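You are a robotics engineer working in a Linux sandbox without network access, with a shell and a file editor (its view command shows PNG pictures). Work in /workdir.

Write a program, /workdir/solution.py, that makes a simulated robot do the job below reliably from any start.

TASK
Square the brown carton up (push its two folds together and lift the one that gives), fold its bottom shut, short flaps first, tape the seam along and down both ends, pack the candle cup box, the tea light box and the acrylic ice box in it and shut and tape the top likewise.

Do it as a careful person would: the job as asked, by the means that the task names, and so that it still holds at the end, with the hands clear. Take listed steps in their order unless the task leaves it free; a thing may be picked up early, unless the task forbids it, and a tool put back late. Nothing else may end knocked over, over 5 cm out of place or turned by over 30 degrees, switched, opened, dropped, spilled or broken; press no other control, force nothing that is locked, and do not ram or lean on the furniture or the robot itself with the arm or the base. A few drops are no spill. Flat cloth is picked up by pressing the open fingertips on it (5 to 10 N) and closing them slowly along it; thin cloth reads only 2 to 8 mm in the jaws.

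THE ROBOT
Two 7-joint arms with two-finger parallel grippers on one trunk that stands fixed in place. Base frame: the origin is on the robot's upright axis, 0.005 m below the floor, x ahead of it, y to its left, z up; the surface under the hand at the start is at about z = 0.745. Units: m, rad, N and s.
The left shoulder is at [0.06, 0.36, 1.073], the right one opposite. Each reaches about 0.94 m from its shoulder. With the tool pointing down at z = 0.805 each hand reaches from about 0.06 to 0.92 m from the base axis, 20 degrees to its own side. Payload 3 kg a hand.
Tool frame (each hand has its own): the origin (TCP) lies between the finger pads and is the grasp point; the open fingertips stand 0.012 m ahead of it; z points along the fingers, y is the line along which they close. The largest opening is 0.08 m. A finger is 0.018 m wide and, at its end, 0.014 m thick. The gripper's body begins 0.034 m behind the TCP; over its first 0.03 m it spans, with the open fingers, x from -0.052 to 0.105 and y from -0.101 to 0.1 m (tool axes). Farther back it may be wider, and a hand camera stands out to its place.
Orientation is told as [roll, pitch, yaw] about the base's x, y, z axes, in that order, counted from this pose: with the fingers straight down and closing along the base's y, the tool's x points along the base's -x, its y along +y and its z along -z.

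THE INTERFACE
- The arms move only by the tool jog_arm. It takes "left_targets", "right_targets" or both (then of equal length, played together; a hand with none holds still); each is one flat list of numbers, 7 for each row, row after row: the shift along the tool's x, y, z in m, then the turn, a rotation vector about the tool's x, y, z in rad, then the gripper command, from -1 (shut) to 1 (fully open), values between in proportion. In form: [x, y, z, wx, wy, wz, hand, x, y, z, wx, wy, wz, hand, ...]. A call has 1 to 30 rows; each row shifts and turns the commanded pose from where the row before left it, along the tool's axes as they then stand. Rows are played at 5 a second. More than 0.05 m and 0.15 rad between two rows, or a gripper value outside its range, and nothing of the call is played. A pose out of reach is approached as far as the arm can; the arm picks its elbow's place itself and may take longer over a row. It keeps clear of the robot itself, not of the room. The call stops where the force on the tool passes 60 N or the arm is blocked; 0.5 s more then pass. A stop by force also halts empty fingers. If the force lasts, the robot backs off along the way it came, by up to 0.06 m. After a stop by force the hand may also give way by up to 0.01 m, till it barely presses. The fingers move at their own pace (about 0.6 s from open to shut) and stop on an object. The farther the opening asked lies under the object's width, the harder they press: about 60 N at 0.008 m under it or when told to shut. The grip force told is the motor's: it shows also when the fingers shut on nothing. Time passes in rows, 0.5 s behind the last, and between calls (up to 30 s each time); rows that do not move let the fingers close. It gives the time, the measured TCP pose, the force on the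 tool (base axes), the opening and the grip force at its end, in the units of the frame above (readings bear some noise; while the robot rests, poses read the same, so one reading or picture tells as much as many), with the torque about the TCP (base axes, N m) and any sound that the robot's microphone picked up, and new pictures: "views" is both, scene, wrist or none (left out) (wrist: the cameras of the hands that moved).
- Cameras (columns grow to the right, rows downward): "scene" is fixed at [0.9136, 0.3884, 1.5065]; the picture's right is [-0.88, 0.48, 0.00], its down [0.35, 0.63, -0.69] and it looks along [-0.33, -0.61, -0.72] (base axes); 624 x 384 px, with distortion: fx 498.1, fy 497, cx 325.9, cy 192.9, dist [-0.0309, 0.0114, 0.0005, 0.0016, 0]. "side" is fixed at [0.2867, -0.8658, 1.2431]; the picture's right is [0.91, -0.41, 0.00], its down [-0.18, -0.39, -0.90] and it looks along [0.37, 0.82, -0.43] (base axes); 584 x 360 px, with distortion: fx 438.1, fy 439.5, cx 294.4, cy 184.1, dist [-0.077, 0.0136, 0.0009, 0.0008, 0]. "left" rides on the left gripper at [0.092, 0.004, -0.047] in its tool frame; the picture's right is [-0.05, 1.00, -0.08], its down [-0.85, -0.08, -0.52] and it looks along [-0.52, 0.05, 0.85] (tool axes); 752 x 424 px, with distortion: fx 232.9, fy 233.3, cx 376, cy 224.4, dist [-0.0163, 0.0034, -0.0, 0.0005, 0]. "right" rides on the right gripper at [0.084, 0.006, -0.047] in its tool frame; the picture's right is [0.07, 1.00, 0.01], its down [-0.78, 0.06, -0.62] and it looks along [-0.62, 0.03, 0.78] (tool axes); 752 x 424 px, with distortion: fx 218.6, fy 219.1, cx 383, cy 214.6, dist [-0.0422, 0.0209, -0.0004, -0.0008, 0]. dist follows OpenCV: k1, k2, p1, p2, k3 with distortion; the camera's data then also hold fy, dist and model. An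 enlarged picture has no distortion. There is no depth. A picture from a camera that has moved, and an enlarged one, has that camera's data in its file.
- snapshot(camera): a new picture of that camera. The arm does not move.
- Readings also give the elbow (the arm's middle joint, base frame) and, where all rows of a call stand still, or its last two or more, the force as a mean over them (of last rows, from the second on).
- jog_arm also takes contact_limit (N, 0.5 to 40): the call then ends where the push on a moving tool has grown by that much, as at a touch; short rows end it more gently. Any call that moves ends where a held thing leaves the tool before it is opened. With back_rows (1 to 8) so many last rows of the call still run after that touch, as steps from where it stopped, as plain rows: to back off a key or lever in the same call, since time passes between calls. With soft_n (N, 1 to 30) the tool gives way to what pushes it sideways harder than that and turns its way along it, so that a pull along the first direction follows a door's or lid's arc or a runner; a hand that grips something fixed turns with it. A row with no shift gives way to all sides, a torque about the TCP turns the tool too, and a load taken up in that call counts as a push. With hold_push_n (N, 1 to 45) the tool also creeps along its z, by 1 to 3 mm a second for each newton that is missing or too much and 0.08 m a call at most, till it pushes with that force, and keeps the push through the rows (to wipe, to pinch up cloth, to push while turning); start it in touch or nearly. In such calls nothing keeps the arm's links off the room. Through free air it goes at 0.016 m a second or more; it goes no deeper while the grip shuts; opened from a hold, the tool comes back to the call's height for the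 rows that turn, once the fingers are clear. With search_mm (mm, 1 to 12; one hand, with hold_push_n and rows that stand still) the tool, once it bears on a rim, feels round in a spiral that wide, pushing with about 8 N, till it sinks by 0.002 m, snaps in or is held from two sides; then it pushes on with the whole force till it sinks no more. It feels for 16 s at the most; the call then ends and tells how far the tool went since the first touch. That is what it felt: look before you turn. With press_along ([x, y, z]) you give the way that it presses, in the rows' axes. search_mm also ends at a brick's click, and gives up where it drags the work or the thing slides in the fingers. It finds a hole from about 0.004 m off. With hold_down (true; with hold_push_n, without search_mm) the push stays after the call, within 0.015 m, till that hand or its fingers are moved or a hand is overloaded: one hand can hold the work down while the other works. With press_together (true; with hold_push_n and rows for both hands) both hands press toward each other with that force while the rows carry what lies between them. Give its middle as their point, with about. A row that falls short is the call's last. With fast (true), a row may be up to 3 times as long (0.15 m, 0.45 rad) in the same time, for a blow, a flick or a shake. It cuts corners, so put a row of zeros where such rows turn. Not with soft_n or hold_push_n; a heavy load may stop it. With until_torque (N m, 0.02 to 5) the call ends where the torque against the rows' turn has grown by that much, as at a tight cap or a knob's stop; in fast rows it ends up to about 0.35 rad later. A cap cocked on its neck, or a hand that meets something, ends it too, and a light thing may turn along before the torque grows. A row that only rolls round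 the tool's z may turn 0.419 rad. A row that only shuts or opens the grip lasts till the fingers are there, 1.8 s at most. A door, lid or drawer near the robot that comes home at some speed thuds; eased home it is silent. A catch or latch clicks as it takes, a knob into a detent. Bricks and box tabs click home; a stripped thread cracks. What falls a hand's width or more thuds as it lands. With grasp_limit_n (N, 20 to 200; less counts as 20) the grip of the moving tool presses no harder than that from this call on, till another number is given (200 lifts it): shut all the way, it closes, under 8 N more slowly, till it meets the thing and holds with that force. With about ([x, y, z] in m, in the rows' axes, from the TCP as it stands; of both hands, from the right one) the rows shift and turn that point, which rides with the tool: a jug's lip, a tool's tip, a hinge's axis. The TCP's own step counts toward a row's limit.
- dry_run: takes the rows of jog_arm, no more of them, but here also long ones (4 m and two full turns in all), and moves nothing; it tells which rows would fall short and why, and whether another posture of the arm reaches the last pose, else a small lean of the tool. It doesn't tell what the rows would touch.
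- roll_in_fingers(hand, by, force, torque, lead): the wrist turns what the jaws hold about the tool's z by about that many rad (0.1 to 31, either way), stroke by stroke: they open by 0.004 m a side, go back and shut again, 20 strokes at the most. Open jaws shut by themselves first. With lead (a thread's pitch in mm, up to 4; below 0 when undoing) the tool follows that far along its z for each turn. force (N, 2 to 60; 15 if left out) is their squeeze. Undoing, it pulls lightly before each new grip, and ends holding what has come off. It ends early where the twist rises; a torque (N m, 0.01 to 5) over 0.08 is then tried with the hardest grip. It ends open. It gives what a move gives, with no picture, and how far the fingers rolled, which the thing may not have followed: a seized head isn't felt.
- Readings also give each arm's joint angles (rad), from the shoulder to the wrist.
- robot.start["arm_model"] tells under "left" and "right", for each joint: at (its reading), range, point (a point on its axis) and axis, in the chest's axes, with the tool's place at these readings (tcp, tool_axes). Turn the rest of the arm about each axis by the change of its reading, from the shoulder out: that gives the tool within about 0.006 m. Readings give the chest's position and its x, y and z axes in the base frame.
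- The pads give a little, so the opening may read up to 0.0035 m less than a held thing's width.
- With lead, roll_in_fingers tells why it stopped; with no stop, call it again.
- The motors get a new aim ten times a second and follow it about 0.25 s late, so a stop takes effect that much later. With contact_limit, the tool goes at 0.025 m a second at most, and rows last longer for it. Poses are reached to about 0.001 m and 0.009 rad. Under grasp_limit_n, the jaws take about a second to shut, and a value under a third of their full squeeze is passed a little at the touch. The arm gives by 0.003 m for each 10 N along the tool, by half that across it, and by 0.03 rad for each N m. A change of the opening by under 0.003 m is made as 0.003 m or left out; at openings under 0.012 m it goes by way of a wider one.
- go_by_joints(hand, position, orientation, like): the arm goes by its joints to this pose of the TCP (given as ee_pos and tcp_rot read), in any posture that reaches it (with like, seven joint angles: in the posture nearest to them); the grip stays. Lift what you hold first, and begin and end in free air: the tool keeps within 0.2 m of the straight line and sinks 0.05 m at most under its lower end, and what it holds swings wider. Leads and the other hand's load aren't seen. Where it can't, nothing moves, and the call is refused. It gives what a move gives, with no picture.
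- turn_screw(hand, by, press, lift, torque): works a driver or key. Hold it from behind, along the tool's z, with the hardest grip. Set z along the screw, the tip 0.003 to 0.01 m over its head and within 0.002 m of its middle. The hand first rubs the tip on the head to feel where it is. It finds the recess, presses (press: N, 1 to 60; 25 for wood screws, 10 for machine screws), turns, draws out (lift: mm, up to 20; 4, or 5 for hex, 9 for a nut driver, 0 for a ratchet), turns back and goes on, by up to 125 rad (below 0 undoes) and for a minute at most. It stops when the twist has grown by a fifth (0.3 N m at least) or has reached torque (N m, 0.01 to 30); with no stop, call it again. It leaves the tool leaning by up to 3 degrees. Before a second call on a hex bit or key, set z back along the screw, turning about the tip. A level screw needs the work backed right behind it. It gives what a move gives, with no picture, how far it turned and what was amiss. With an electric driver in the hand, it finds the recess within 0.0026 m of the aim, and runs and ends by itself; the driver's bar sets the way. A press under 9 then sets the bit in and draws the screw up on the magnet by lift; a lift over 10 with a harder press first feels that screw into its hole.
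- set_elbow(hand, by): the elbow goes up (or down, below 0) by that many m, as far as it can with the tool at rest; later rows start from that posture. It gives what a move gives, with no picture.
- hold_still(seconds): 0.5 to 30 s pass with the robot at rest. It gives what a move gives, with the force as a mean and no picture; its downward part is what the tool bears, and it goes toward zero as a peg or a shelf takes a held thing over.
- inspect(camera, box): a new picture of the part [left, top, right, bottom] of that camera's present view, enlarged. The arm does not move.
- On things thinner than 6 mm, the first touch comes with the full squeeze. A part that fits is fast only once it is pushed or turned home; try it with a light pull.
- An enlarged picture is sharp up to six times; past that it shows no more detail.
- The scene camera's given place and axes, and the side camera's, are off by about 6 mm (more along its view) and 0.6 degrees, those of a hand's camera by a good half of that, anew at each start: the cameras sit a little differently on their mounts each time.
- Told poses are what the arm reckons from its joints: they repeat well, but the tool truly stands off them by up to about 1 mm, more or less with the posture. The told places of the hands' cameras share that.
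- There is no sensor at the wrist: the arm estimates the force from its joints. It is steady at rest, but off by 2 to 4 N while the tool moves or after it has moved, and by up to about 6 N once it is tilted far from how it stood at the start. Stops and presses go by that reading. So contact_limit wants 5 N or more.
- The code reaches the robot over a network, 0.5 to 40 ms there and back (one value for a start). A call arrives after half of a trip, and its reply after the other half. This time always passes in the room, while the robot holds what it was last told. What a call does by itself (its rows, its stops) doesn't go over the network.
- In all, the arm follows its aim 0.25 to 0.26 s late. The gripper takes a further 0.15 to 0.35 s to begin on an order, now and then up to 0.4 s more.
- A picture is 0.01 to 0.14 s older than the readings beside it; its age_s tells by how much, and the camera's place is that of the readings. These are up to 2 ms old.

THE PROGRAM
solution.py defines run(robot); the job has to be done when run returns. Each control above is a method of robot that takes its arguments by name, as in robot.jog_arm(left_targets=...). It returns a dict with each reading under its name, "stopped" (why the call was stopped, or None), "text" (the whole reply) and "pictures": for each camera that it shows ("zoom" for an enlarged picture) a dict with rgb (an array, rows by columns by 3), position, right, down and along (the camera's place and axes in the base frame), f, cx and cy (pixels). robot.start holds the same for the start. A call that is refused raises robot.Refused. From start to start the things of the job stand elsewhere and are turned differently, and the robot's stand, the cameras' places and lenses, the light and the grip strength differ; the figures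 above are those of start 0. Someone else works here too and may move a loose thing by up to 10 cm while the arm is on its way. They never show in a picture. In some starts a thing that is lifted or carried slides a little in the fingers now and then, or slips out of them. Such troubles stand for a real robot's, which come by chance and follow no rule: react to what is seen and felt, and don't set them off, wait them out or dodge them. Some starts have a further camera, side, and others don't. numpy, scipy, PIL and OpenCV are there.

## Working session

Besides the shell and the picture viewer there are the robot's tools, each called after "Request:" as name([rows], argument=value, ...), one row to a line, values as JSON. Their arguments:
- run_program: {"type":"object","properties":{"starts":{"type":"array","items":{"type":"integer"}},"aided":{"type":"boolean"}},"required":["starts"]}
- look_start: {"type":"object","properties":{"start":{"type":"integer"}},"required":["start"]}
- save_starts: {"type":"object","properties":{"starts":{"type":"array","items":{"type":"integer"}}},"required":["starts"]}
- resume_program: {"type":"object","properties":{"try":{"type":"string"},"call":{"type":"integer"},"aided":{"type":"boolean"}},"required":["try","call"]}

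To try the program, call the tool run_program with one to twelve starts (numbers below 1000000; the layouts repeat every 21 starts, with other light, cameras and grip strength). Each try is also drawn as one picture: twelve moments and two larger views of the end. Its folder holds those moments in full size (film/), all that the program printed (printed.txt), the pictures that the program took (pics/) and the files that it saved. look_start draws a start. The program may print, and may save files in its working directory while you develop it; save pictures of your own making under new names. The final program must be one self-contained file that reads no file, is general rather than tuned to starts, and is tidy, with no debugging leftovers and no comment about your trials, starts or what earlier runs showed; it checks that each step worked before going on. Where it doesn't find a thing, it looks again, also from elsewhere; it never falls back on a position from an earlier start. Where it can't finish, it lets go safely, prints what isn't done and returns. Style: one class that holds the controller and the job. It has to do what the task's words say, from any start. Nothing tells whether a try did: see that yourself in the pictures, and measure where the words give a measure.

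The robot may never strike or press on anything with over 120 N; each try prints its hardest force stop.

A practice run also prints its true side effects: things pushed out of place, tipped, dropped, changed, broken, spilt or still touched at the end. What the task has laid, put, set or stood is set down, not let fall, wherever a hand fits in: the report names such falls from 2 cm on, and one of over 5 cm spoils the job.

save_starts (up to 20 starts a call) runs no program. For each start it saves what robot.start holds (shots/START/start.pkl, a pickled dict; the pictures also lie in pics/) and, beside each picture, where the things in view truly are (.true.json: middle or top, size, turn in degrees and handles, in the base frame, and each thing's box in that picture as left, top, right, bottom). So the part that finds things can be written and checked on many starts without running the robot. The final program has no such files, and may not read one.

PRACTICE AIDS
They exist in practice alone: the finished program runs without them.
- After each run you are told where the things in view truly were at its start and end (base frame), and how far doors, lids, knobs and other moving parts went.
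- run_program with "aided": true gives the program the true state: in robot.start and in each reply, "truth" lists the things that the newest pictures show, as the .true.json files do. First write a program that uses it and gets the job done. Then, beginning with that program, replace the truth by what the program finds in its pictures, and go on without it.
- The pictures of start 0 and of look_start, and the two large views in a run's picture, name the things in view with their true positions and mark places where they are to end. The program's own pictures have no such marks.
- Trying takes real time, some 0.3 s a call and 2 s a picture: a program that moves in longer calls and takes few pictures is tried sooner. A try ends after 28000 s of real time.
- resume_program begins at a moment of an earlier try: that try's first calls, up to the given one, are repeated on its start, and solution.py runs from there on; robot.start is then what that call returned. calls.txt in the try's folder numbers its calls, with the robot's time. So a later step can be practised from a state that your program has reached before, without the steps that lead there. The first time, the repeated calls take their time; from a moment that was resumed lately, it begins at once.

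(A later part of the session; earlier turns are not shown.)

View /workdir/tmp/a.png

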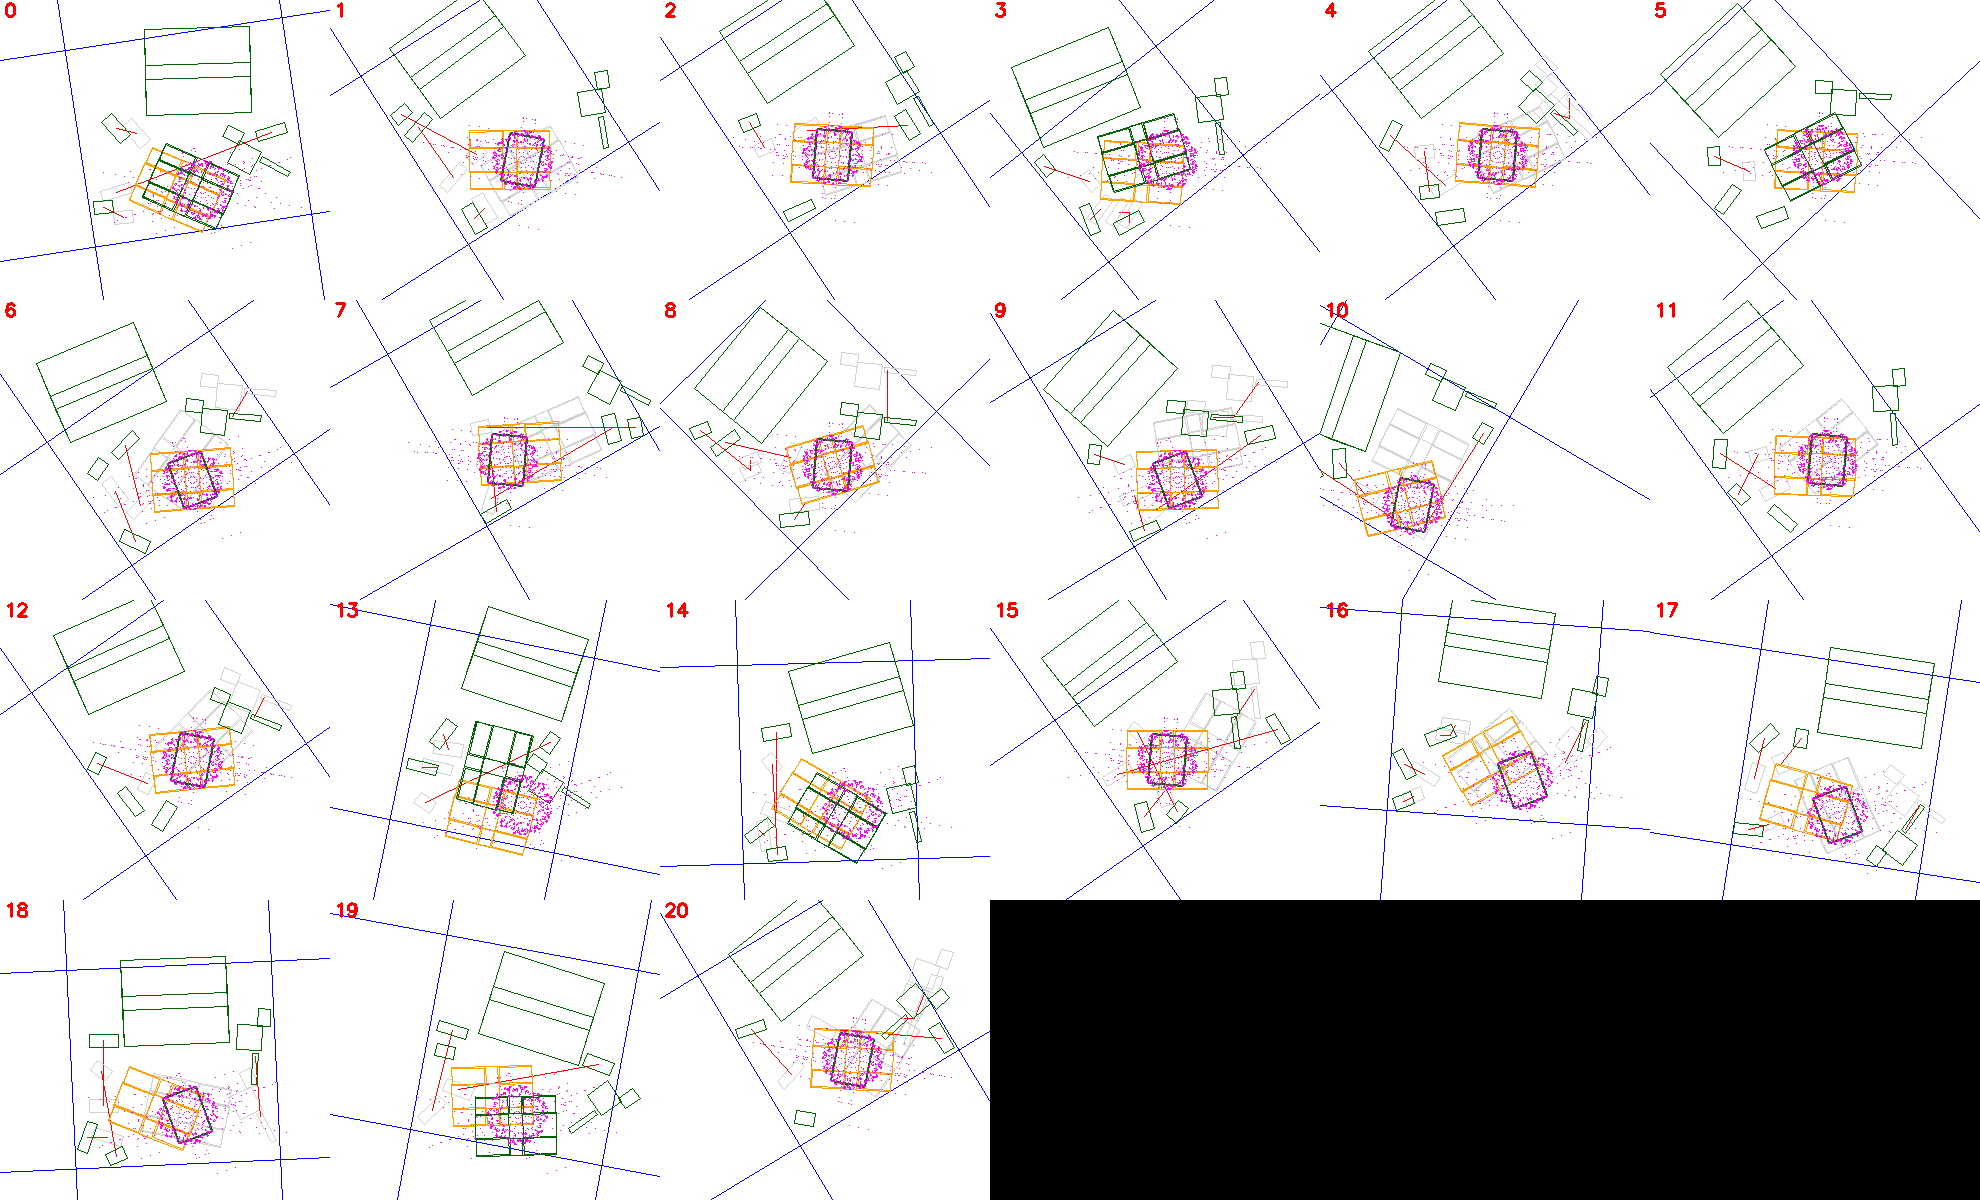

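```bash
cd /workdir && ls -la src dev && wc -l src/*.py && cat src/a_head.py
```

```text
dev:
total 184
drwxr-xr-x  2 agent agent 4096 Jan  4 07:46 .
drwxr-xr-x 12 agent agent 4096 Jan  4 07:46 ..
-rw-r--r--  1 agent agent  472 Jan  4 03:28 e1.py
-rw-r--r--  1 agent agent 1129 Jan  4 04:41 e10.py
-rw-r--r--  1 agent agent 1439 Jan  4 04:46 e11.py
-rw-r--r--  1 agent agent 1213 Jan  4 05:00 e12.py
-rw-r--r--  1 agent agent 1506 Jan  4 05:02 e13.py
-rw-r--r--  1 agent agent 1062 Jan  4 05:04 e14.py
-rw-r--r--  1 agent agent 1788 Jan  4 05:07 e15.py
-rw-r--r--  1 agent agent 1182 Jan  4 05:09 e16.py
-rw-r--r--  1 agent agent 1999 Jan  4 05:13 e17.py
-rw-r--r--  1 agent agent 1562 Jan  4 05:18 e18.py
-rw-r--r--  1 agent agent 1272 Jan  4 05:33 e19.py
-rw-r--r--  1 agent agent 1625 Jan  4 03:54 e2.py
-rw-r--r--  1 agent agent 2090 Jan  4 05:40 e20.py
-rw-r--r--  1 agent agent  990 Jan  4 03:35 e3.py
-rw-r--r--  1 agent agent 1643 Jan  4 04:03 e4.py
-rw-r--r--  1 agent agent 1245 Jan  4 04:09 e5.py
-rw-r--r--  1 agent agent  929 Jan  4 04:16 e6.py
-rw-r--r--  1 agent agent 1627 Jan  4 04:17 e7.py
-rw-r--r--  1 agent agent 1292 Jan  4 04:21 e8.py
-rw-r--r--  1 agent agent  964 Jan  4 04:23 e9.py
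-rw-r--r--  1 agent agent  646 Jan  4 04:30 ikt.py
-rw-r--r--  1 agent agent 1841 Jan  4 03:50 kin.py
-rw-r--r--  1 agent agent 1392 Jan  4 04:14 lay.py
-rw-r--r--  1 agent agent 9490 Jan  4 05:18 lib.py
-rwxr-xr-x  1 agent agent  111 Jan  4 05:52 mk.sh
-rw-r--r--  1 agent agent 1910 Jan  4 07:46 p1.py
-rw-r--r--  1 agent agent 4020 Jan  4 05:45 scan.py
-rw-r--r--  1 agent agent 1268 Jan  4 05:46 scan2.py
-rw-r--r--  1 agent agent  698 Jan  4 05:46 scan3.py
-rw-r--r--  1 agent agent  294 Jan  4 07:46 sub.py
-rw-r--r--  1 agent agent  418 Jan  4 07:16 sv.py
-rw-r--r--  1 agent agent 2117 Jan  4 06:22 t1.py
-rw-r--r--  1 agent agent 1212 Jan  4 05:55 t2.py
-rw-r--r--  1 agent agent  622 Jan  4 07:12 t3.py
-rw-r--r--  1 agent agent 1053 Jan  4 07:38 t4.py
-rw-r--r--  1 agent agent 1546 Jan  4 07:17 v1.py
-rw-r--r--  1 agent agent 2017 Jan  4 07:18 v2.py
-rw-r--r--  1 agent agent 2566 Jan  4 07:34 v3.py
-rw-r--r--  1 agent agent 1717 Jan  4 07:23 v4.py
-rw-r--r--  1 agent agent  767 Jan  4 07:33 v5.py
-rw-r--r--  1 agent agent 1171 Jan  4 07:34 v6.py
-rw-r--r--  1 agent agent 2137 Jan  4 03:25 vt.py

src:
total 104
drwxr-xr-x  2 agent agent  4096 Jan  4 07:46 .
drwxr-xr-x 12 agent agent  4096 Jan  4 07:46 ..
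-rw-r--r--  1 agent agent  6150 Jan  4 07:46 a_head.py
-rw-r--r--  1 agent agent 15231 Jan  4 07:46 a_image.py
-rw-r--r--  1 agent agent  6617 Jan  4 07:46 a_poses.py
-rw-r--r--  1 agent agent  6072 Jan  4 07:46 b_motion.py
-rw-r--r--  1 agent agent  5932 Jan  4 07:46 c_look.py
-rw-r--r--  1 agent agent  7464 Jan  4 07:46 d_plan.py
-rw-r--r--  1 agent agent  5633 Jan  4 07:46 e_handle.py
-rw-r--r--  1 agent agent  3785 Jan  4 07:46 f_open.py
-rw-r--r--  1 agent agent  7117 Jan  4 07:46 g_flaps.py
-rw-r--r--  1 agent agent  5236 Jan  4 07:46 h_tape.py
-rw-r--r--  1 agent agent  2969 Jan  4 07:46 j_job.py
-rw-r--r--  1 agent agent  4546 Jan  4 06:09 x_aid.py
  169 src/a_head.py
  293 src/a_image.py
  133 src/a_poses.py
  117 src/b_motion.py
  104 src/c_look.py
  110 src/d_plan.py
  113 src/e_handle.py
   69 src/f_open.py
  123 src/g_flaps.py
  102 src/h_tape.py
   61 src/j_job.py
   75 src/x_aid.py
 1469 total
"""Erects a flat carton, tapes its bottom, packs three boxes into it and tapes its top."""
from itertools import islice
from types import SimpleNamespace

import cv2
import numpy as np
from scipy.optimize import minimize
from scipy.spatial.transform import Rotation

X, Y, UP = np.eye(3)
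DOWN = np.diag([-1.0, 1.0, -1.0])
HANDS = ("left", "right")
SIDE = {"left": 1.0, "right": -1.0}
OTHER = {"left": "right", "right": "left"}
OPEN, SHUT = 1.0, -1.0
ARM, TABLE = 0.715, 0.743
REST = [0.0, -0.3, 0.0, 2.4, 0.0, 1.0, 0.0]
# Where the left hand looks round from: x, y, z, turn inward and tilt. The right hand mirrors it.
SURVEY = ((0.48, 0.2, 1.16, 0, -12), (0.72, 0.25, 1.1, 0, 0), (0.6, 0.17, 1.13, 85, -8), (0.6, 0.14, 1.13, 165, -15))

# The carton, in metres: wall lengths, hinge heights over its middle, flaps.
LENGTH, WIDTH, BOARD = 0.19, 0.135, 0.0035
LONG_HINGE, SHORT_HINGE, FLAP = 0.0503, 0.046, 0.0675
TO_FLAP_TIPS, TO_SHUT_FACE = 0.119, 0.0538
FLAT = 2.0
# Opening it: the angle between its walls, how far the hands press past the folds, and the lean of each hand.
OPENING = ((FLAT, -0.02, 10, 20), (FLAT, 0, 10, 20), (FLAT, 0.018, 10, 20), (6, 0.018, 10, 20), (15, 0.012, 10, 20),
           (30, 0.007, 10, 20), (45, 0.005, 12, 25), (60, 0.001, 25, 30), (72, 0.001, 31, 30), (83, 0.001, 31, 30))
# Pushing a flap: its fold, how far from its hinge it is touched, and the hand's lean.
UNDER = (-62, 0.052, 62)
# The roller's outermost places: along the seam, over the carton's middle, and the slope of the gun.
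TAPE_CORNERS = ((0.14, 0.1, 10), (0.14, 0.007, 10), (-0.085, 0.062, -45), (-0.12, 0.064, -65), (-0.11, 0.005, -65))

BOXES = {
    "candle cup box": (0.115, 0.052, 0.042),
    "tea light box": (0.12, 0.042, 0.038),
    "acrylic ice box": (0.075, 0.05, 0.04),
}

# Colours, as Lab's a and b over its lightness.
TINTS = {"candle cup box": (0.0, 0.0), "tea light box": (-0.26, -0.14), "acrylic ice box": (0.33, -0.39),
         "tape gun": (0.68, 0.47), "leaflet": (0.0, 0.05)}
CELL = 0.003
SETTING, SQUEEZE, ROLLING_FORCE, HANDLE = 7, 0.005, 5, 0.022

# The edges of a fingertip in the tool frame; two places on the tape gun, from where it is gripped.
FINGERTIP = np.array([[0.0065, 0, 0.012], [-0.0065, 0, 0.012], [0.009, 0, 0.0095], [-0.009, 0, 0.0095]])
ROLL_TOP = np.array([0.074, 0.0275, 0.0245])
ROLLER = np.array([0.1807, -0.0327, 0.0])


def require(condition, complaint):
    if not condition:
        raise RuntimeError(complaint)


def first(entry):
    return entry[0]


# ---------------------------------------------------------------------- geometry

def unit(v):
    return np.asarray(v, float) / np.linalg.norm(v)


def cos(degrees):
    return np.cos(np.radians(degrees))


def sin(degrees):
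    return np.sin(np.radians(degrees))


def wrap(degrees, period=360):
    return (degrees + period / 2) % period - period / 2


def heading(degrees):
    return np.array([cos(degrees), sin(degrees), 0.0])


def bearing(v):
    return np.degrees(np.arctan2(v[1], v[0]))


def turn(axis, degrees):
    return Rotation.from_rotvec(np.radians(degrees) * np.asarray(axis, float)).as_matrix()


def frame(z, x):
    """The axes whose z is given and whose x lies nearest to the given one."""
    z = unit(z)
    x = unit(x - z * (x @ z))
    return np.column_stack([x, np.cross(z, x), z])


def slant(out, degrees):
    """The upright, leant toward `out`."""
    return UP * cos(degrees) + out * sin(degrees)


def lean(out, degrees):
    """A tool that points down, its wrist and its camera leant toward `out`."""
    return frame(-slant(out, degrees), slant(out, degrees + 90))


def touching(point, normal, axes):
    """The tool position at which the fingertips touch a plane at `point`."""
    tip = axes[:, 2] * 0.012
    return point - tip + normal * (tip @ normal - min(FINGERTIP @ axes.T @ normal))


def jaws(opening):
    return float(np.clip(opening / 0.04 - 1, -1, 1))


def back_from(pose, distance):
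    return (pose[0] - pose[1][:, 2] * distance, *pose[1:])


def raised(pose, height):
    return (pose[0] + UP * height, *pose[1:])


# ---------------------------------------------------------------------- the arms

def shoulder(hand):
    return np.array([0.06, 0.36 * SIDE[hand], 1.073])


def wrist(hand, position, axes):
    """Where the wrist's joint stands from the shoulder."""
    flange = position - axes[:, 2] * 0.21 - shoulder(hand)
    return flange - 0.088 * unit(flange - axes[:, 2] * (flange @ axes[:, 2]))


def middle_roll(hand, position):
    return bearing(position - shoulder(hand)) - 45 * SIDE[hand]


def roll_of(hand, position, axes):
    """By how many degrees the tool is rolled from the middle of the wrist's range."""
    return wrap(bearing([axes[1, 1] - axes[0, 0], -axes[1, 0] - axes[0, 1]]) - middle_roll(hand, position))


def swing_and_roll(hand, position, axes):
    """Splits an orientation into a tilt and a roll that stays in the wrist's range."""
    normal = np.cross(-UP, axes[:, 2])
    tilt = normal / max(np.linalg.norm(normal), 1e-9) * np.arccos(np.clip(-axes[2, 2], -1, 1))
    return np.r_[tilt, np.radians(middle_roll(hand, position) + roll_of(hand, position, axes))]


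def strain(hand, position, axes):
    """How near a pose comes to an end of the arm's reach or of the wrist's roll. 1 is the end."""
    reach = np.linalg.norm(wrist(hand, position, axes)) / ARM
    return max(reach, 1.265 - reach, 0.7 + 0.3 * abs(roll_of(hand, position, axes)) / 158)


def hand_points(position, axes, grip=OPEN):
    """Points over the outside of a hand, the twelve of its fingers first."""
    fingers = [(x, side * (0.02 * (grip + 1) + y), z) for side in (-1, 1) for x in (-0.009, 0.009)
               for y, z in ((0, 0.012), (0.014, 0.012), (0.02, -0.012))]
    body = [(x, y, z) for x in (-0.045, 0.03) for y in (-0.101, -0.05, 0, 0.05, 0.101) for z in (-0.034, -0.07, -0.11)]
    camera = [(x, y, z) for x in (0.074, 0.111) for y in (-0.022, 0.022) for z in (-0.05, -0.086)]
    arm = [(x, y, z) for x, y in ((0.06, 0), (0, 0.06), (-0.06, 0), (0, -0.06)) for z in (-0.16, -0.2, -0.24, -0.29)]
    return position + np.array(fingers + body + camera + arm) @ axes.T
```

```bash
cd /workdir && cat src/a_image.py
```

```text
# ---------------------------------------------------------------------- shapes
# A block is four rows: its middle and its three half edges. A line is its two ends.
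BLOCK_EDGES = np.array([[np.r_[1, np.roll([end, a, b], axis)] for end in (-1, 1)]
                        for a in (-1, 1) for b in (-1, 1) for axis in range(3)])


def thing(name, middle, yaw=0.0, **more):
    return SimpleNamespace(name=name, middle=np.array(middle, float), yaw=yaw, pitch=0.0, frame=np.eye(3), **more)


def changed(item, **changes):
    return SimpleNamespace(**{**vars(item), **changes})


def near(item, goal, distance, degrees):
    return np.linalg.norm(item.middle - goal.middle) < distance and abs(item.yaw - goal.yaw) < degrees


def carton_blocks(carton):
    """Walls and flaps. A lying carton is placed by its lowest wall, a standing one by its middle."""
    across, tube = (UP, Y) if carton.lying else (Y, UP)
    short = X * cos(carton.angle) + across * sin(carton.angle)
    end = X * sin(carton.angle) - across * cos(carton.angle)
    middle = short * WIDTH / 2 * carton.lying
    walls = [(X * LENGTH / 2, end, short * WIDTH / 2, SHORT_HINGE), (short * WIDTH / 2, across, X * LENGTH / 2, LONG_HINGE)]
    walls += [(-place, -out, along, hinge) for place, out, along, hinge in walls]
    blocks = []
    for (place, out, along, hinge), upper_fold in zip(walls, carton.folds):
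        blocks.append([middle + place + out * BOARD / 2, along, tube * hinge, out * BOARD / 2])
        for way, fold in ((tube, upper_fold), (-tube, carton.lower_fold)):
            flap, board = (way * cos(fold) - out * sin(fold)) * FLAP / 2, (out * cos(fold) + way * sin(fold)) * BOARD / 2
            blocks.append([middle + place + way * hinge + flap + board, along - unit(along) * 0.003, flap, board])
    return blocks


def ring(middle, radius):
    return [[middle + heading(angle) * radius, middle + heading(angle + 15) * radius] for angle in range(0, 360, 15)]


def edges_of(blocks):
    return np.einsum("eki,bij->bekj", BLOCK_EDGES, blocks).reshape(-1, 2, 3)


def axes_of(item):
    return item.frame @ turn(UP, item.yaw) @ turn(Y, item.pitch)


def shape(item):
    """The blocks that a thing fills and the edges by which it is known, in the base frame."""
    if item.name == "tape gun":
        blocks = [[X * -0.0515 - UP * 0.001, X * 0.063, Y * 0.0105, UP * 0.0155],
                  [ROLL_TOP - UP * 0.026, X * 0.05, Y * 0.05, UP * 0.025], [X * 0.155 - Y * 0.03, X * 0.035, Y * 0.025, UP * 0.025]]
        lines = [*edges_of(blocks[:1]), *ring(ROLL_TOP, 0.054), *ring(ROLL_TOP, 0.037)]
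    elif item.name == "leaflet":
        foot, half, rise = Y * -0.096 + UP * 0.004, X * 0.21, Y * 0.144 + UP * 0.258
        blocks = [[foot + rise / 2 + Y * 0.1, half, rise / 2, Y * 0.1]]
        lines = [[foot - half, foot + half], [foot - half, foot - half + rise], [foot + half, foot + half + rise]]
    else:
        blocks = carton_blocks(item) if item.name == "carton" else [[0 * X, *np.diag(BOXES[item.name]) / 2]]
        lines = edges_of(blocks)
    spin = axes_of(item).T
    return np.array(blocks) @ spin + np.outer([1, 0, 0, 0], item.middle), np.array(lines) @ spin + item.middle


def blocks_of(items):
    return np.concatenate([np.zeros((0, 4, 3))] + [shape(item)[0] for item in items if item])


def outline(item):
    """Points along the edges of a thing's blocks."""
    lines = edges_of(shape(item)[0])
    return np.concatenate([along_lines(lines, *sampling(lines, 0.03)), lines[::3].reshape(-1, 3)])


def between(item, goal):
    """A thing at steps along its straight way to a goal."""
    count = int(np.linalg.norm(goal.middle - item.middle) / 0.03 + abs(goal.yaw - item.yaw) / 10) + 2
    return [changed(item, middle=middle, yaw=yaw)
            for middle, yaw in zip(np.linspace(item.middle, goal.middle, count), np.linspace(item.yaw, goal.yaw, count))]


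def clearance(points, blocks):
    """How far the nearest of the points stays from the blocks; below 0 inside one."""
    inverse = np.linalg.inv(blocks[:, 1:])
    beyond = (abs((points - blocks[:, :1]) @ inverse) - 1) / np.linalg.norm(inverse, axis=1, keepdims=True)
    return beyond.max(axis=-1).min(initial=1.0)


def sampling(lines, spacing):
    """Spreads points over lines: for each its line and its share of the way along that."""
    counts = np.round(np.linalg.norm(lines[:, 1] - lines[:, 0], axis=1) / spacing + 0.1).astype(int)
    return np.repeat(np.arange(len(lines)), counts), np.concatenate([(np.arange(n) + 0.5) / max(n, 1) for n in counts])


def along_lines(lines, which, share):
    return lines[which, 0] + (lines[which, 1] - lines[which, 0]) * share[:, None]


def in_sight(points, eye, blocks):
    seen = np.ones(len(points), bool)
    for middle, *halves in blocks:
        inverse = np.linalg.inv(halves * (1 - 0.0003 / np.linalg.norm(halves, axis=1))[:, None])
        start, way = (points - middle) @ inverse, (eye - points) @ inverse + 1e-9
        low, high = (-1 - start) / way, (1 - start) / way
        seen &= np.minimum(low, high).max(axis=1).clip(0) >= np.maximum(low, high).min(axis=1)
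    return seen


# ---------------------------------------------------------------------- pictures

def view_of(picture, mount):
    """A picture made ready for measuring. `mount.error` corrects the place and the axes of its camera."""
    lab = cv2.GaussianBlur(cv2.cvtColor(np.float32(picture["rgb"]) / 255, cv2.COLOR_RGB2Lab), (0, 0), 0.7)
    colour = lab * np.float32([1, 1.5, 1.5])
    edges = edge_field(colour)
    return SimpleNamespace(picture=picture, mount=mount, colour=colour, edges=np.float32(np.dstack([edges.real, edges.imag])),
                           tint=lab[..., 1:] / (lab[..., :1] + 16))


def project(view, points):
    """The pixels at which points show; far outside the picture for those behind the camera."""
    picture, error = view.picture, view.mount.error
    axes = np.column_stack([picture["right"], picture["down"], picture["along"]])
    local = (points - picture["position"] - axes @ error[:3]) @ (axes @ Rotation.from_rotvec(error[3:]).as_matrix())
    depth = np.maximum(local[..., 2], 1e-6)
    x, y = (local[..., 0] / depth).clip(-2.5, 2.5), (local[..., 1] / depth).clip(-1.6, 1.6)
    k1, k2, p1, p2 = picture.get("dist", np.zeros(5))[:4]
    square = x * x + y * y
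    scale = np.maximum(1 + square * (k1 + square * k2), 0.75) + 2 * (p1 * y + p2 * x)
    return np.stack([picture["cx"] + picture["f"] * (x * scale + p2 * square),
                     picture["cy"] + picture.get("fy", picture["f"]) * (y * scale + p1 * square)], axis=-1)


def shows(view, pixels):
    return ((pixels > 3) & (pixels < np.array(view.tint.shape[1::-1]) - 4)).all(axis=-1)


def sample(image, pixels):
    return cv2.remap(image, np.float32(pixels), None, cv2.INTER_LINEAR, borderMode=cv2.BORDER_REPLICATE)


def edge_field(image):
    """Edges as complex numbers: the square of the gradient, summed over the colours."""
    gradient = cv2.Sobel(image, -1, 1, 0, scale=1 / 8) + 1j * cv2.Sobel(image, -1, 0, 1, scale=1 / 8)
    return (gradient ** 2).sum(axis=-1)


def level_grid(middle, cells, cell=CELL):
    steps = np.arange(-cells, cells + 1) * cell
    return middle + steps[None, :, None] * X + steps[:, None, None] * Y


def level_maps(views, grid, tint=None, contrast=2.5):
    """What the views agree on in a level plane: its edges, and where it has the given tint."""
    edges, paint, count = 0, np.zeros(grid.shape[:2]), 0.5
    for view in views:
        pixels = project(view, grid)
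        shown, field = shows(view, pixels), edge_field(sample(view.colour, pixels))
        edges, count = edges + shown * field / (abs(field) + contrast ** 2), count + shown
        if tint is not None:
            off = np.linalg.norm(sample(view.tint, pixels) - tint, axis=-1) / (0.15 + 0.15 * np.hypot(*tint))
            paint += shown * np.exp(-off ** 2)
    return edges / count, cv2.blur(paint / count, (3, 3))


def candidates(views, item, within, yaws):
    """Yields (score, middle, yaw), best first: where within that distance a thing's level edges and its colour show."""
    blocks, lines = shape(item)
    lines = lines[abs(lines[:, 1, 2] - lines[:, 0, 2]) < 0.1 * np.linalg.norm(lines[:, 1] - lines[:, 0], axis=1)]
    which, share = sampling(lines, CELL)
    points = along_lines(lines, which, share)
    seen = in_sight(points, item.middle + UP * 0.3, blocks)
    offsets, outward = points[seen] - item.middle, np.cross(UP, (lines[:, 1] - lines[:, 0])[which[seen]])
    outward /= np.copysign(np.linalg.norm(outward, axis=1), (outward * offsets).sum(axis=1))[:, None]
    reach, rim = int(within / CELL), int(np.linalg.norm(offsets[:, :2], axis=1).max() / CELL) + 6
    scores = np.zeros((len(yaws), 2 * reach + 1, 2 * reach + 1), np.float32)
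    layers = np.round((offsets[:, 2] - offsets[:, 2].max()) / 0.009)
    for part in (layers == layer for layer in np.unique(layers) if np.mean(layers == layer) > 0.05):
        grid = level_grid(item.middle + UP * offsets[part, 2].mean(), reach + rim)
        edges, paint = level_maps(views, grid, TINTS.get(item.name))
        maps = cv2.GaussianBlur(np.float32(np.dstack([edges.real, edges.imag, paint])), (0, 0), 0.8)
        for score, yaw in zip(scores, yaws):
            places, outs = (vectors[part] @ turn(UP, yaw - item.yaw).T for vectors in (offsets, outward))
            doubled = (outs[:, 0] + 1j * outs[:, 1]) ** 2
            pattern = np.zeros((2 * rim + 1, 2 * rim + 1, 3), np.float32)
            for channel, aside, weight in ((0, 0, doubled.real), (1, 0, doubled.imag), (2, -0.01, 1), (2, 0.012, -0.8)):
                cells = np.round((places + outs * aside) / CELL).astype(int) + rim
                np.add.at(pattern, (cells[:, 1], cells[:, 0], channel), weight)
            score += cv2.matchTemplate(maps, pattern, cv2.TM_CCORR) / len(offsets)
    grid = level_grid(item.middle, reach)
    while scores.max() > 0:
        best = np.unravel_index(scores.argmax(), scores.shape)
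        yield float(scores[best]), grid[best[1:]], float(yaws[best[0]])
        scores[:, np.linalg.norm(grid - grid[best[1:]], axis=-1) < rim * CELL / 2] = 0


def edge_profiles(view, pixels, normals, span):
    """For each pixel, how clearly an edge crosses its normal at every half pixel within the span."""
    field = sample(view.edges, pixels[:, None] + normals[:, None] * np.arange(-span, span + 0.1, 0.5)[:, None])
    doubled = np.column_stack([normals[:, 0] ** 2 - normals[:, 1] ** 2, 2 * normals[:, 0] * normals[:, 1]])
    strength = np.float32((field * doubled[:, None]).sum(axis=-1).clip(0))
    return strength / (cv2.dilate(strength, np.ones((1, 9))) + 1.5 ** 2)


def adjust(knobs, amounts):
    for (owner, name, step), amount in zip(knobs, amounts):
        setattr(owner, name, getattr(owner, name) + step * amount)


def best_amounts(profiles, slopes, span, blurs):
    """The knob amounts that bring the most points onto edges; `slopes` tells the pixels that each moves them."""
    rows, amounts = np.arange(len(profiles)), np.zeros(slopes.shape[1])

    def cost(trial, table):
        place = (2 * (slopes @ trial + span)).clip(0, 4 * span - 1e-3)
        low, high = table[rows, place.astype(int)], table[rows, place.astype(int) + 1]
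        return trial @ trial - (low + (high - low) * (place % 1)).sum(), 2 * trial - 2 * (high - low) @ slopes

    for blur in blurs:
        blurred = cv2.GaussianBlur(profiles, (0, 1), 2 * blur)
        for knob in np.eye(len(amounts)):
            amounts = min(amounts + knob * np.linspace(-1, 1, 21)[:, None], key=lambda trial: cost(trial, blurred)[0])
        amounts = minimize(cost, amounts, args=(blurred,), jac=True, method="BFGS", options={"maxiter": 80}).x
    return amounts, -cost(amounts, profiles)[0] / len(profiles)


def fit(views, items, knobs, span=16):
    """Turns knobs, (owner, attribute, likely error), till the things' edges lie on the pictures'. Returns the share that do."""
    def outlines():
        return [np.concatenate(parts) for parts in zip(*map(shape, items))]

    def trace(ahead=0.0):
        points = along_lines(outlines()[1], which, share + ahead)
        return np.concatenate([project(view, points[mask]) for view, mask in zip(views, masks)])

    support = 0.0
    for blurs in ((3, 1.5), (1.2, 0.6)):
        blocks, lines = outlines()
        which, share = sampling(lines, 0.009)
        spots = along_lines(lines, which, share)
        masks = [shows(view, project(view, spots)) & in_sight(spots, view.picture["position"], blocks) for view in views]
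        owner = np.repeat(np.arange(len(views)), np.sum(masks, axis=1))
        if len(owner) < 20:
            return 0.0
        pixels = trace()
        normals = (trace(0.01) - pixels)[:, ::-1] * [1, -1]
        normals /= np.linalg.norm(normals, axis=1, keepdims=True) + 1e-12
        profiles = np.concatenate([edge_profiles(views[n], pixels[owner == n], normals[owner == n], span)
                                   for n in np.unique(owner)])
        slopes = []
        for knob in knobs:
            adjust([knob], [0.01])
            slopes.append(((trace() - pixels) * normals).sum(axis=1) * 100)
            adjust([knob], [-0.01])
        amounts, support = best_amounts(profiles, np.column_stack(slopes), span, blurs)
        adjust(knobs, amounts)
    return support


def knobs_of(item, height=0.0):
    knobs = [(item, "middle", X * 0.008), (item, "middle", Y * 0.008), (item, "middle", UP * height), (item, "yaw", 5.0)]
    if item.name == "carton" and item.angle != FLAT:
        knobs += [(item, "angle", 6.0)] + [(item, "folds", flap * 10) for flap in np.eye(4) if not item.lying]
    return knobs


def locate(views, item, within, yaws, tries=3, height=0.0):
    """Moves a thing to the place that the pictures bear out best. Returns the share of its edges that show there."""
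    found = []
    for score, middle, yaw in islice(candidates(views, item, within, yaws), tries):
        trial = changed(item, middle=middle, yaw=yaw)
        support = fit(views, [trial], knobs_of(trial, height))
        found.append((score + 2 * support, support, trial))
    _, support, trial = max(found, key=lambda entry: entry[0], default=(0, 0.0, item))
    vars(item).update(vars(trial))
    return support


def table_edges(views, height, inside):
    """The four square-set lines, (outward normal, offset), that show best round the points known to be on the table."""
    grid = level_grid(np.r_[inside.mean(axis=0)[:2], height], 230)
    edges = level_maps(views, grid, contrast=5.0)[0]
    points, edges = grid[abs(edges) > 0.15], edges[abs(edges) > 0.15]
    lines = []
    for angle in np.arange(0, 360, 0.5):
        normal, least = heading(angle), (inside @ heading(angle)).max()
        cells = ((points @ normal - least) / CELL + 1).clip(0, 150).astype(int)
        votes = np.bincount(cells, (edges * np.exp(-2j * np.radians(angle))).real.clip(0) ** 2, 151)[1:-1]
        votes = np.convolve(votes, [-1, -1, 0, 1, 2, 1, 0, -1, -1], "same")
        lines.append((votes.max(), normal, least + (votes.argmax() + 0.5) * CELL))
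    return [line[1:] for line in max((lines[first::180] for first in range(180)), key=lambda four: sum(line[0] for line in four))]
```

```bash
cd /workdir && cat src/a_poses.py src/b_motion.py
```

```text
# ---------------------------------------------------------------------- poses of the hands

def opening(carton, angle, press, prop_lean, lift_lean):
    """Both hands at the folds of the lying carton: one props the fold on the table, the other lifts the one that gives."""
    along, edge = heading(carton.yaw), FINGERTIP[3]
    prop, lifter = HANDS if along[1] < 0 else HANDS[::-1]
    low = carton.middle - along * LENGTH / 2
    high = carton.middle + along * LENGTH / 2 + slant(along, 90 - angle) * WIDTH
    prop_axes, lift_axes = lean(-along, prop_lean), lean(along, lift_lean)
    height = 0.0155 * sin(prop_lean) + 0.0025 * cos(prop_lean) + 0.0004 - BOARD
    steep = angle > 50
    inward = press / 2 + steep * (height * cos(angle) - BOARD) / sin(angle)
    return {prop: (low + UP * height + along * inward - prop_axes @ edge, prop_axes, jaws(0.04)),
            lifter: (high - unit(high - low) * press / 2 + steep * (UP * 0.003 - along * 0.002) - lift_axes @ edge, lift_axes, jaws(0.04))}


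def raising(carton):
    """A hand on the bottom flap of the lying carton's uppermost wall."""
    along, bottom = heading(carton.yaw), heading(carton.yaw - 90)
    hinge = carton.middle + slant(along, 90 - carton.angle) * WIDTH + bottom * LONG_HINGE
    return {"right" if along[1] < 0 else "left": (hinge + slant(bottom, 45) * 0.056, frame(-slant(bottom, 45), along), OPEN)}


def sides(carton, long):
    """The outward direction of the long or the short wall that faces each hand."""
    out = heading(carton.yaw + 90 + (0 if long else carton.angle))
    toward = out if long else heading(carton.yaw)
    return {hand: out * np.sign((out @ toward) * toward[1]) * SIDE[hand] for hand in HANDS}


def hinge_of(carton, out):
    """The middle of the upper hinge of the wall that faces `out`."""
    along, across = heading(carton.yaw), heading(carton.yaw + carton.angle)
    if abs(out @ along) < 0.1:
        return carton.middle + across * np.sign(out @ across) * WIDTH / 2 + UP * LONG_HINGE
    return carton.middle + along * np.sign(out @ along) * LENGTH / 2 + UP * SHORT_HINGE


def held_flaps(carton, long):
    """For each hand its flap: the hinge, the outward direction and the side of the hand's camera."""
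    return {hand: (hinge_of(carton, out), out, np.cross(UP, out) * SIDE[hand]) for hand, out in sides(carton, long).items()}


def on_flap(hinge, out, camera, splay, tilt=None):
    """A hand that holds a flap which is splayed outward by so many degrees."""
    return hinge + slant(out, splay) * 0.05, frame(-slant(out, splay if tilt is None else tilt), camera)


def bending(flaps, splay, lift):
    return {hand: raised(on_flap(*flap, splay), lift) for hand, flap in flaps.items()}


def swivelling(carton, goal, by):
    """The carton's near flap at steps along a turn and a slide to a goal."""
    out = min([*sides(carton, True).values(), *sides(carton, False).values()], key=first)
    flaps = []
    for step in between(carton, changed(carton, middle=goal, yaw=carton.yaw + by)):
        turned = turn(UP, step.yaw - carton.yaw) @ out
        flaps.append((hinge_of(step, turned), turned, np.cross(turned, UP)))
    return flaps


def pushing(carton, out, fold, radius, tilt):
    """A hand whose fingertips touch a flap, folded inward by `fold`, at `radius` from its hinge."""
    axes, normal = lean(out, tilt), slant(out, 90 - fold)
    tip = min(FINGERTIP @ axes.T, key=lambda point: point @ normal)
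    return hinge_of(carton, out) + slant(out, -fold) * radius + normal * BOARD - tip, axes, jaws(0.052)


def holding_shorts(carton, height):
    """The right hand with its open fingertips over both short flaps, so high over their shut place."""
    out = sides(carton, True)["right"]
    return carton.middle + out * 0.03 + UP * (SHORT_HINGE + BOARD + 0.012 + height), frame(-UP, out), OPEN


def clasping(carton, lift, turned, squeeze):
    """Both hands with their fingertips on the long walls of the carton, which is lifted and turned end over end."""
    outs, poses = sides(carton, True), {}
    for hand, out in outs.items():
        axes = turn(outs["left"], turned) @ lean(out, 77 + 26 * turned / 180)
        spot = carton.middle + UP * (lift - 0.009) + out * (WIDTH / 2 + BOARD - squeeze)
        poses[hand] = touching(spot, out, axes), axes, OPEN
    return poses


def seam(carton):
    """The direction of the seam, away from the robot."""
    return heading(wrap(carton.yaw, 180))


def rolling(carton, along, up, slope):
    """The tape gun with its roller at a place of the carton's section along the seam."""
    ahead = seam(carton)
    axes = frame(np.cross(ahead, UP), -slant(ahead, slope))
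    return changed(thing("tape gun", carton.middle + ahead * along + UP * up - axes @ ROLLER), frame=axes)


def grips(item, pitch=0):
    """The ways, (hand, pose), to grip the tape gun by its handle or a box across its width."""
    along = heading(item.yaw)
    if item.name == "tape gun":
        return [("right", (item.middle + UP * 0.001, frame(-UP, -along), jaws(0.055)))]
    _, width, height = BOXES[item.name]
    poses = [(item.middle + UP * (height / 2 - 0.015) + slant(way, pitch) * 0.012, frame(-slant(way, pitch), -way),
              jaws(width + 0.016)) for way in (along, -along)]
    return [(hand, pose) for pose in poses for hand in HANDS]


def presses(item):
    """The ways, (hand, pose), to set fingertips on a thing's top. On the tape gun it is the edge of one pad."""
    if item.name == "tape gun":
        roll = item.middle + axes_of(item) @ ROLL_TOP
        out = unit((roll - shoulder("right")) * [1, 1, 0])
        tools = [frame(-slant(out, -tilt), np.cross(out, UP)) for tilt in (20, 27, 34)]
        return [("right", (roll - out * 0.04 - axes @ [0, -0.025, 0.012], axes, jaws(0.05))) for axes in tools]
    if item.name == "carton":
        spot, yaws, grip = item.middle + heading(item.yaw) * 0.05 + UP * 0.008, range(0, 360, 45), OPEN
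    else:
        spot, yaws, grip = item.middle + UP * BOXES[item.name][2] / 2, (90, 270), jaws(BOXES[item.name][0] - 0.045)
    return [(hand, (spot + UP * 0.012, frame(-UP, heading(item.yaw + yaw)), grip)) for yaw in yaws for hand in HANDS]


def carried(pose, item, goal):
    """Where a hand's pose on a thing comes to when the thing is brought to a goal."""
    spin = axes_of(goal) @ axes_of(item).T
    return (goal.middle + spin @ (pose[0] - item.middle), spin @ pose[1], *pose[2:])


def room(hand, pose, blocks):
    """How much a pose has to spare, in the arm's reach and round the hand."""
    return min(ARM * (1 - strain(hand, *pose[:2])), clearance(hand_points(*pose), blocks))


class CartonJob:
    """Drives the two arms through the whole job."""

    def __init__(self, robot):
        self.robot = robot
        self.reading = robot.start
        self.aim = {hand: self.pose(hand) for hand in HANDS}
        self.grip = {hand: OPEN for hand in HANDS}
        self.mounts = {hand: SimpleNamespace(error=np.zeros(6)) for hand in HANDS}
        self.table, self.table_edges = TABLE, []
        self.carton = self.gun = self.leaflet = None
        self.boxes = []
        self.work = self.gun_home = self.load = self.roller = None
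        self.holding_down = False

    # ------------------------------------------------------------------ moving

    def pose(self, hand):
        axes = Rotation.from_euler("xyz", self.reading[hand + "_tcp_rot"]).as_matrix() @ DOWN
        return np.array(self.reading[hand + "_ee_pos"]), axes

    def force(self, hand):
        return np.array(self.reading[hand + "_ft_force"])

    def gap(self, hand):
        return self.reading[hand + "_finger_gap"]

    def rows(self, goals, speed, spin):
        """Divides the ways through the goals, (position, axes, grip) for each hand, into rows."""
        now = {hand: (*self.aim[hand], self.grip[hand]) for hand in goals}
        rows = {hand: [] for hand in goals}
        for stage in zip(*goals.values()):
            legs, count = {}, 1
            for hand, goal in zip(goals, stage):
                start = now[hand]
                goal = tuple(goal) + (None,) * (3 - len(goal))
                end = now[hand] = tuple(a if b is None else b for a, b in zip(start, goal))
                first, last = (swing_and_roll(hand, *pose[:2]) for pose in (start, end))
                angle = np.linalg.norm((last - first)[:3]) + abs(last[3] - first[3])
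                count = max(count, int(np.ceil(max(np.linalg.norm(end[0] - start[0]) / speed, angle / spin) / 0.2)))
                legs[hand] = start[0], end[0], first, last, end[2]
            for hand, (here, there, first, last, grip) in legs.items():
                for share in np.arange(1, count + 1) / count:
                    angles = first + (last - first) * share
                    axes = Rotation.from_rotvec(angles[:3]) * Rotation.from_rotvec(UP * angles[3])
                    rows[hand].append((here + (there - here) * share, axes.as_matrix() @ DOWN, grip))
        return rows

    def targets(self, hand, rows):
        position, axes = self.aim[hand]
        numbers = []
        for there, to_axes, grip in rows:
            numbers += [*axes.T @ (there - position), *Rotation.from_matrix(axes.T @ to_axes).as_rotvec(), grip]
            position, axes = there, to_axes
        return [float(number) for number in numbers]

    def follow(self, goals, speed=0.22, spin=0.7, **options):
        """Moves the hands through their goals. Returns False where a touch ended the move."""
        rows = self.rows(goals, speed, spin)
        for first in range(0, len(next(iter(rows.values()))), 30):
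            part = {hand: rows[hand][first:first + 30] for hand in rows}
            targets = {hand + "_targets": self.targets(hand, part[hand]) for hand in part}
            self.reading = self.robot.jog_arm(**targets, **options)
            stopped, short = self.reading["stopped"], "out of reach" in self.reading["text"]
            for hand in part:
                self.aim[hand] = self.pose(hand) if stopped or short else part[hand][-1][:2]
                self.grip[hand] = part[hand][-1][2]
            if stopped and "contact_limit" in options:
                return False
            require(not stopped and not short, stopped or "a pose was out of reach")
        return True

    def move(self, *stages, **options):
        """Moves the hands together through stages, each a goal for every hand."""
        return self.follow({hand: [stage[hand] for stage in stages] for hand in stages[0]}, **options)

    def shift(self, hands, by, **options):
        return self.move({hand: (self.aim[hand][0] + by,) for hand in hands}, **options)

    def withdraw(self, hands, distance, speed=0.1):
        self.move({hand: back_from(self.aim[hand], distance) for hand in hands}, speed=speed)

    def settle(self, hands=HANDS, grip=None, **options):
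        """Lets the hands rest, so that their forces read true, and sets their fingers."""
        self.follow({hand: [(None, None, grip)] * 3 for hand in hands}, **options)

    def wait(self, seconds):
        self.reading = self.robot.hold_still(seconds=seconds)

    def above(self, hand, position, axes):
        """A place over all things on the table, as nearly above a pose as the arm reaches."""
        position = np.r_[position[:2], max(position[2], self.table + 0.32)]
        while np.linalg.norm(wrist(hand, position, axes)) > 0.97 * ARM:
            position = position + unit((shoulder(hand) - position) * [1, 1, 0]) * 0.005
        return position

    def travel(self, goals):
        """Goes up, over and down to goals in free air. What the hands then lack is made up in the next move."""
        self.follow({hand: [(self.above(hand, *self.aim[hand]),), (self.above(hand, *goal[:2]), *goal[1:]), goal, goal]
                     for hand, goal in goals.items()})
        self.aim.update({hand: self.pose(hand) for hand in goals})

    def home(self, *hands):
        """Brings hands aside, and unwinds an arm whose shoulder has twisted on the way."""
        goals = {hand: (np.array([0.47, 0.4 * SIDE[hand] - 0.08, self.table + 0.33]), DOWN) for hand in hands}
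        if any(np.linalg.norm(self.aim[hand][0] - goals[hand][0]) > 0.02 for hand in hands):
            self.travel(goals)
        for hand in hands:
            if abs(self.reading[hand + "_joint angles"][2]) > 0.6:
                self.reading = self.robot.go_by_joints(hand=hand, position=self.aim[hand][0].tolist(),
                                                       orientation=[0, 0, 0], like=REST)
                self.aim[hand] = self.pose(hand)

    def make_way(self, hand):
        if not self.holding_down:
            self.home(OTHER[hand])
```

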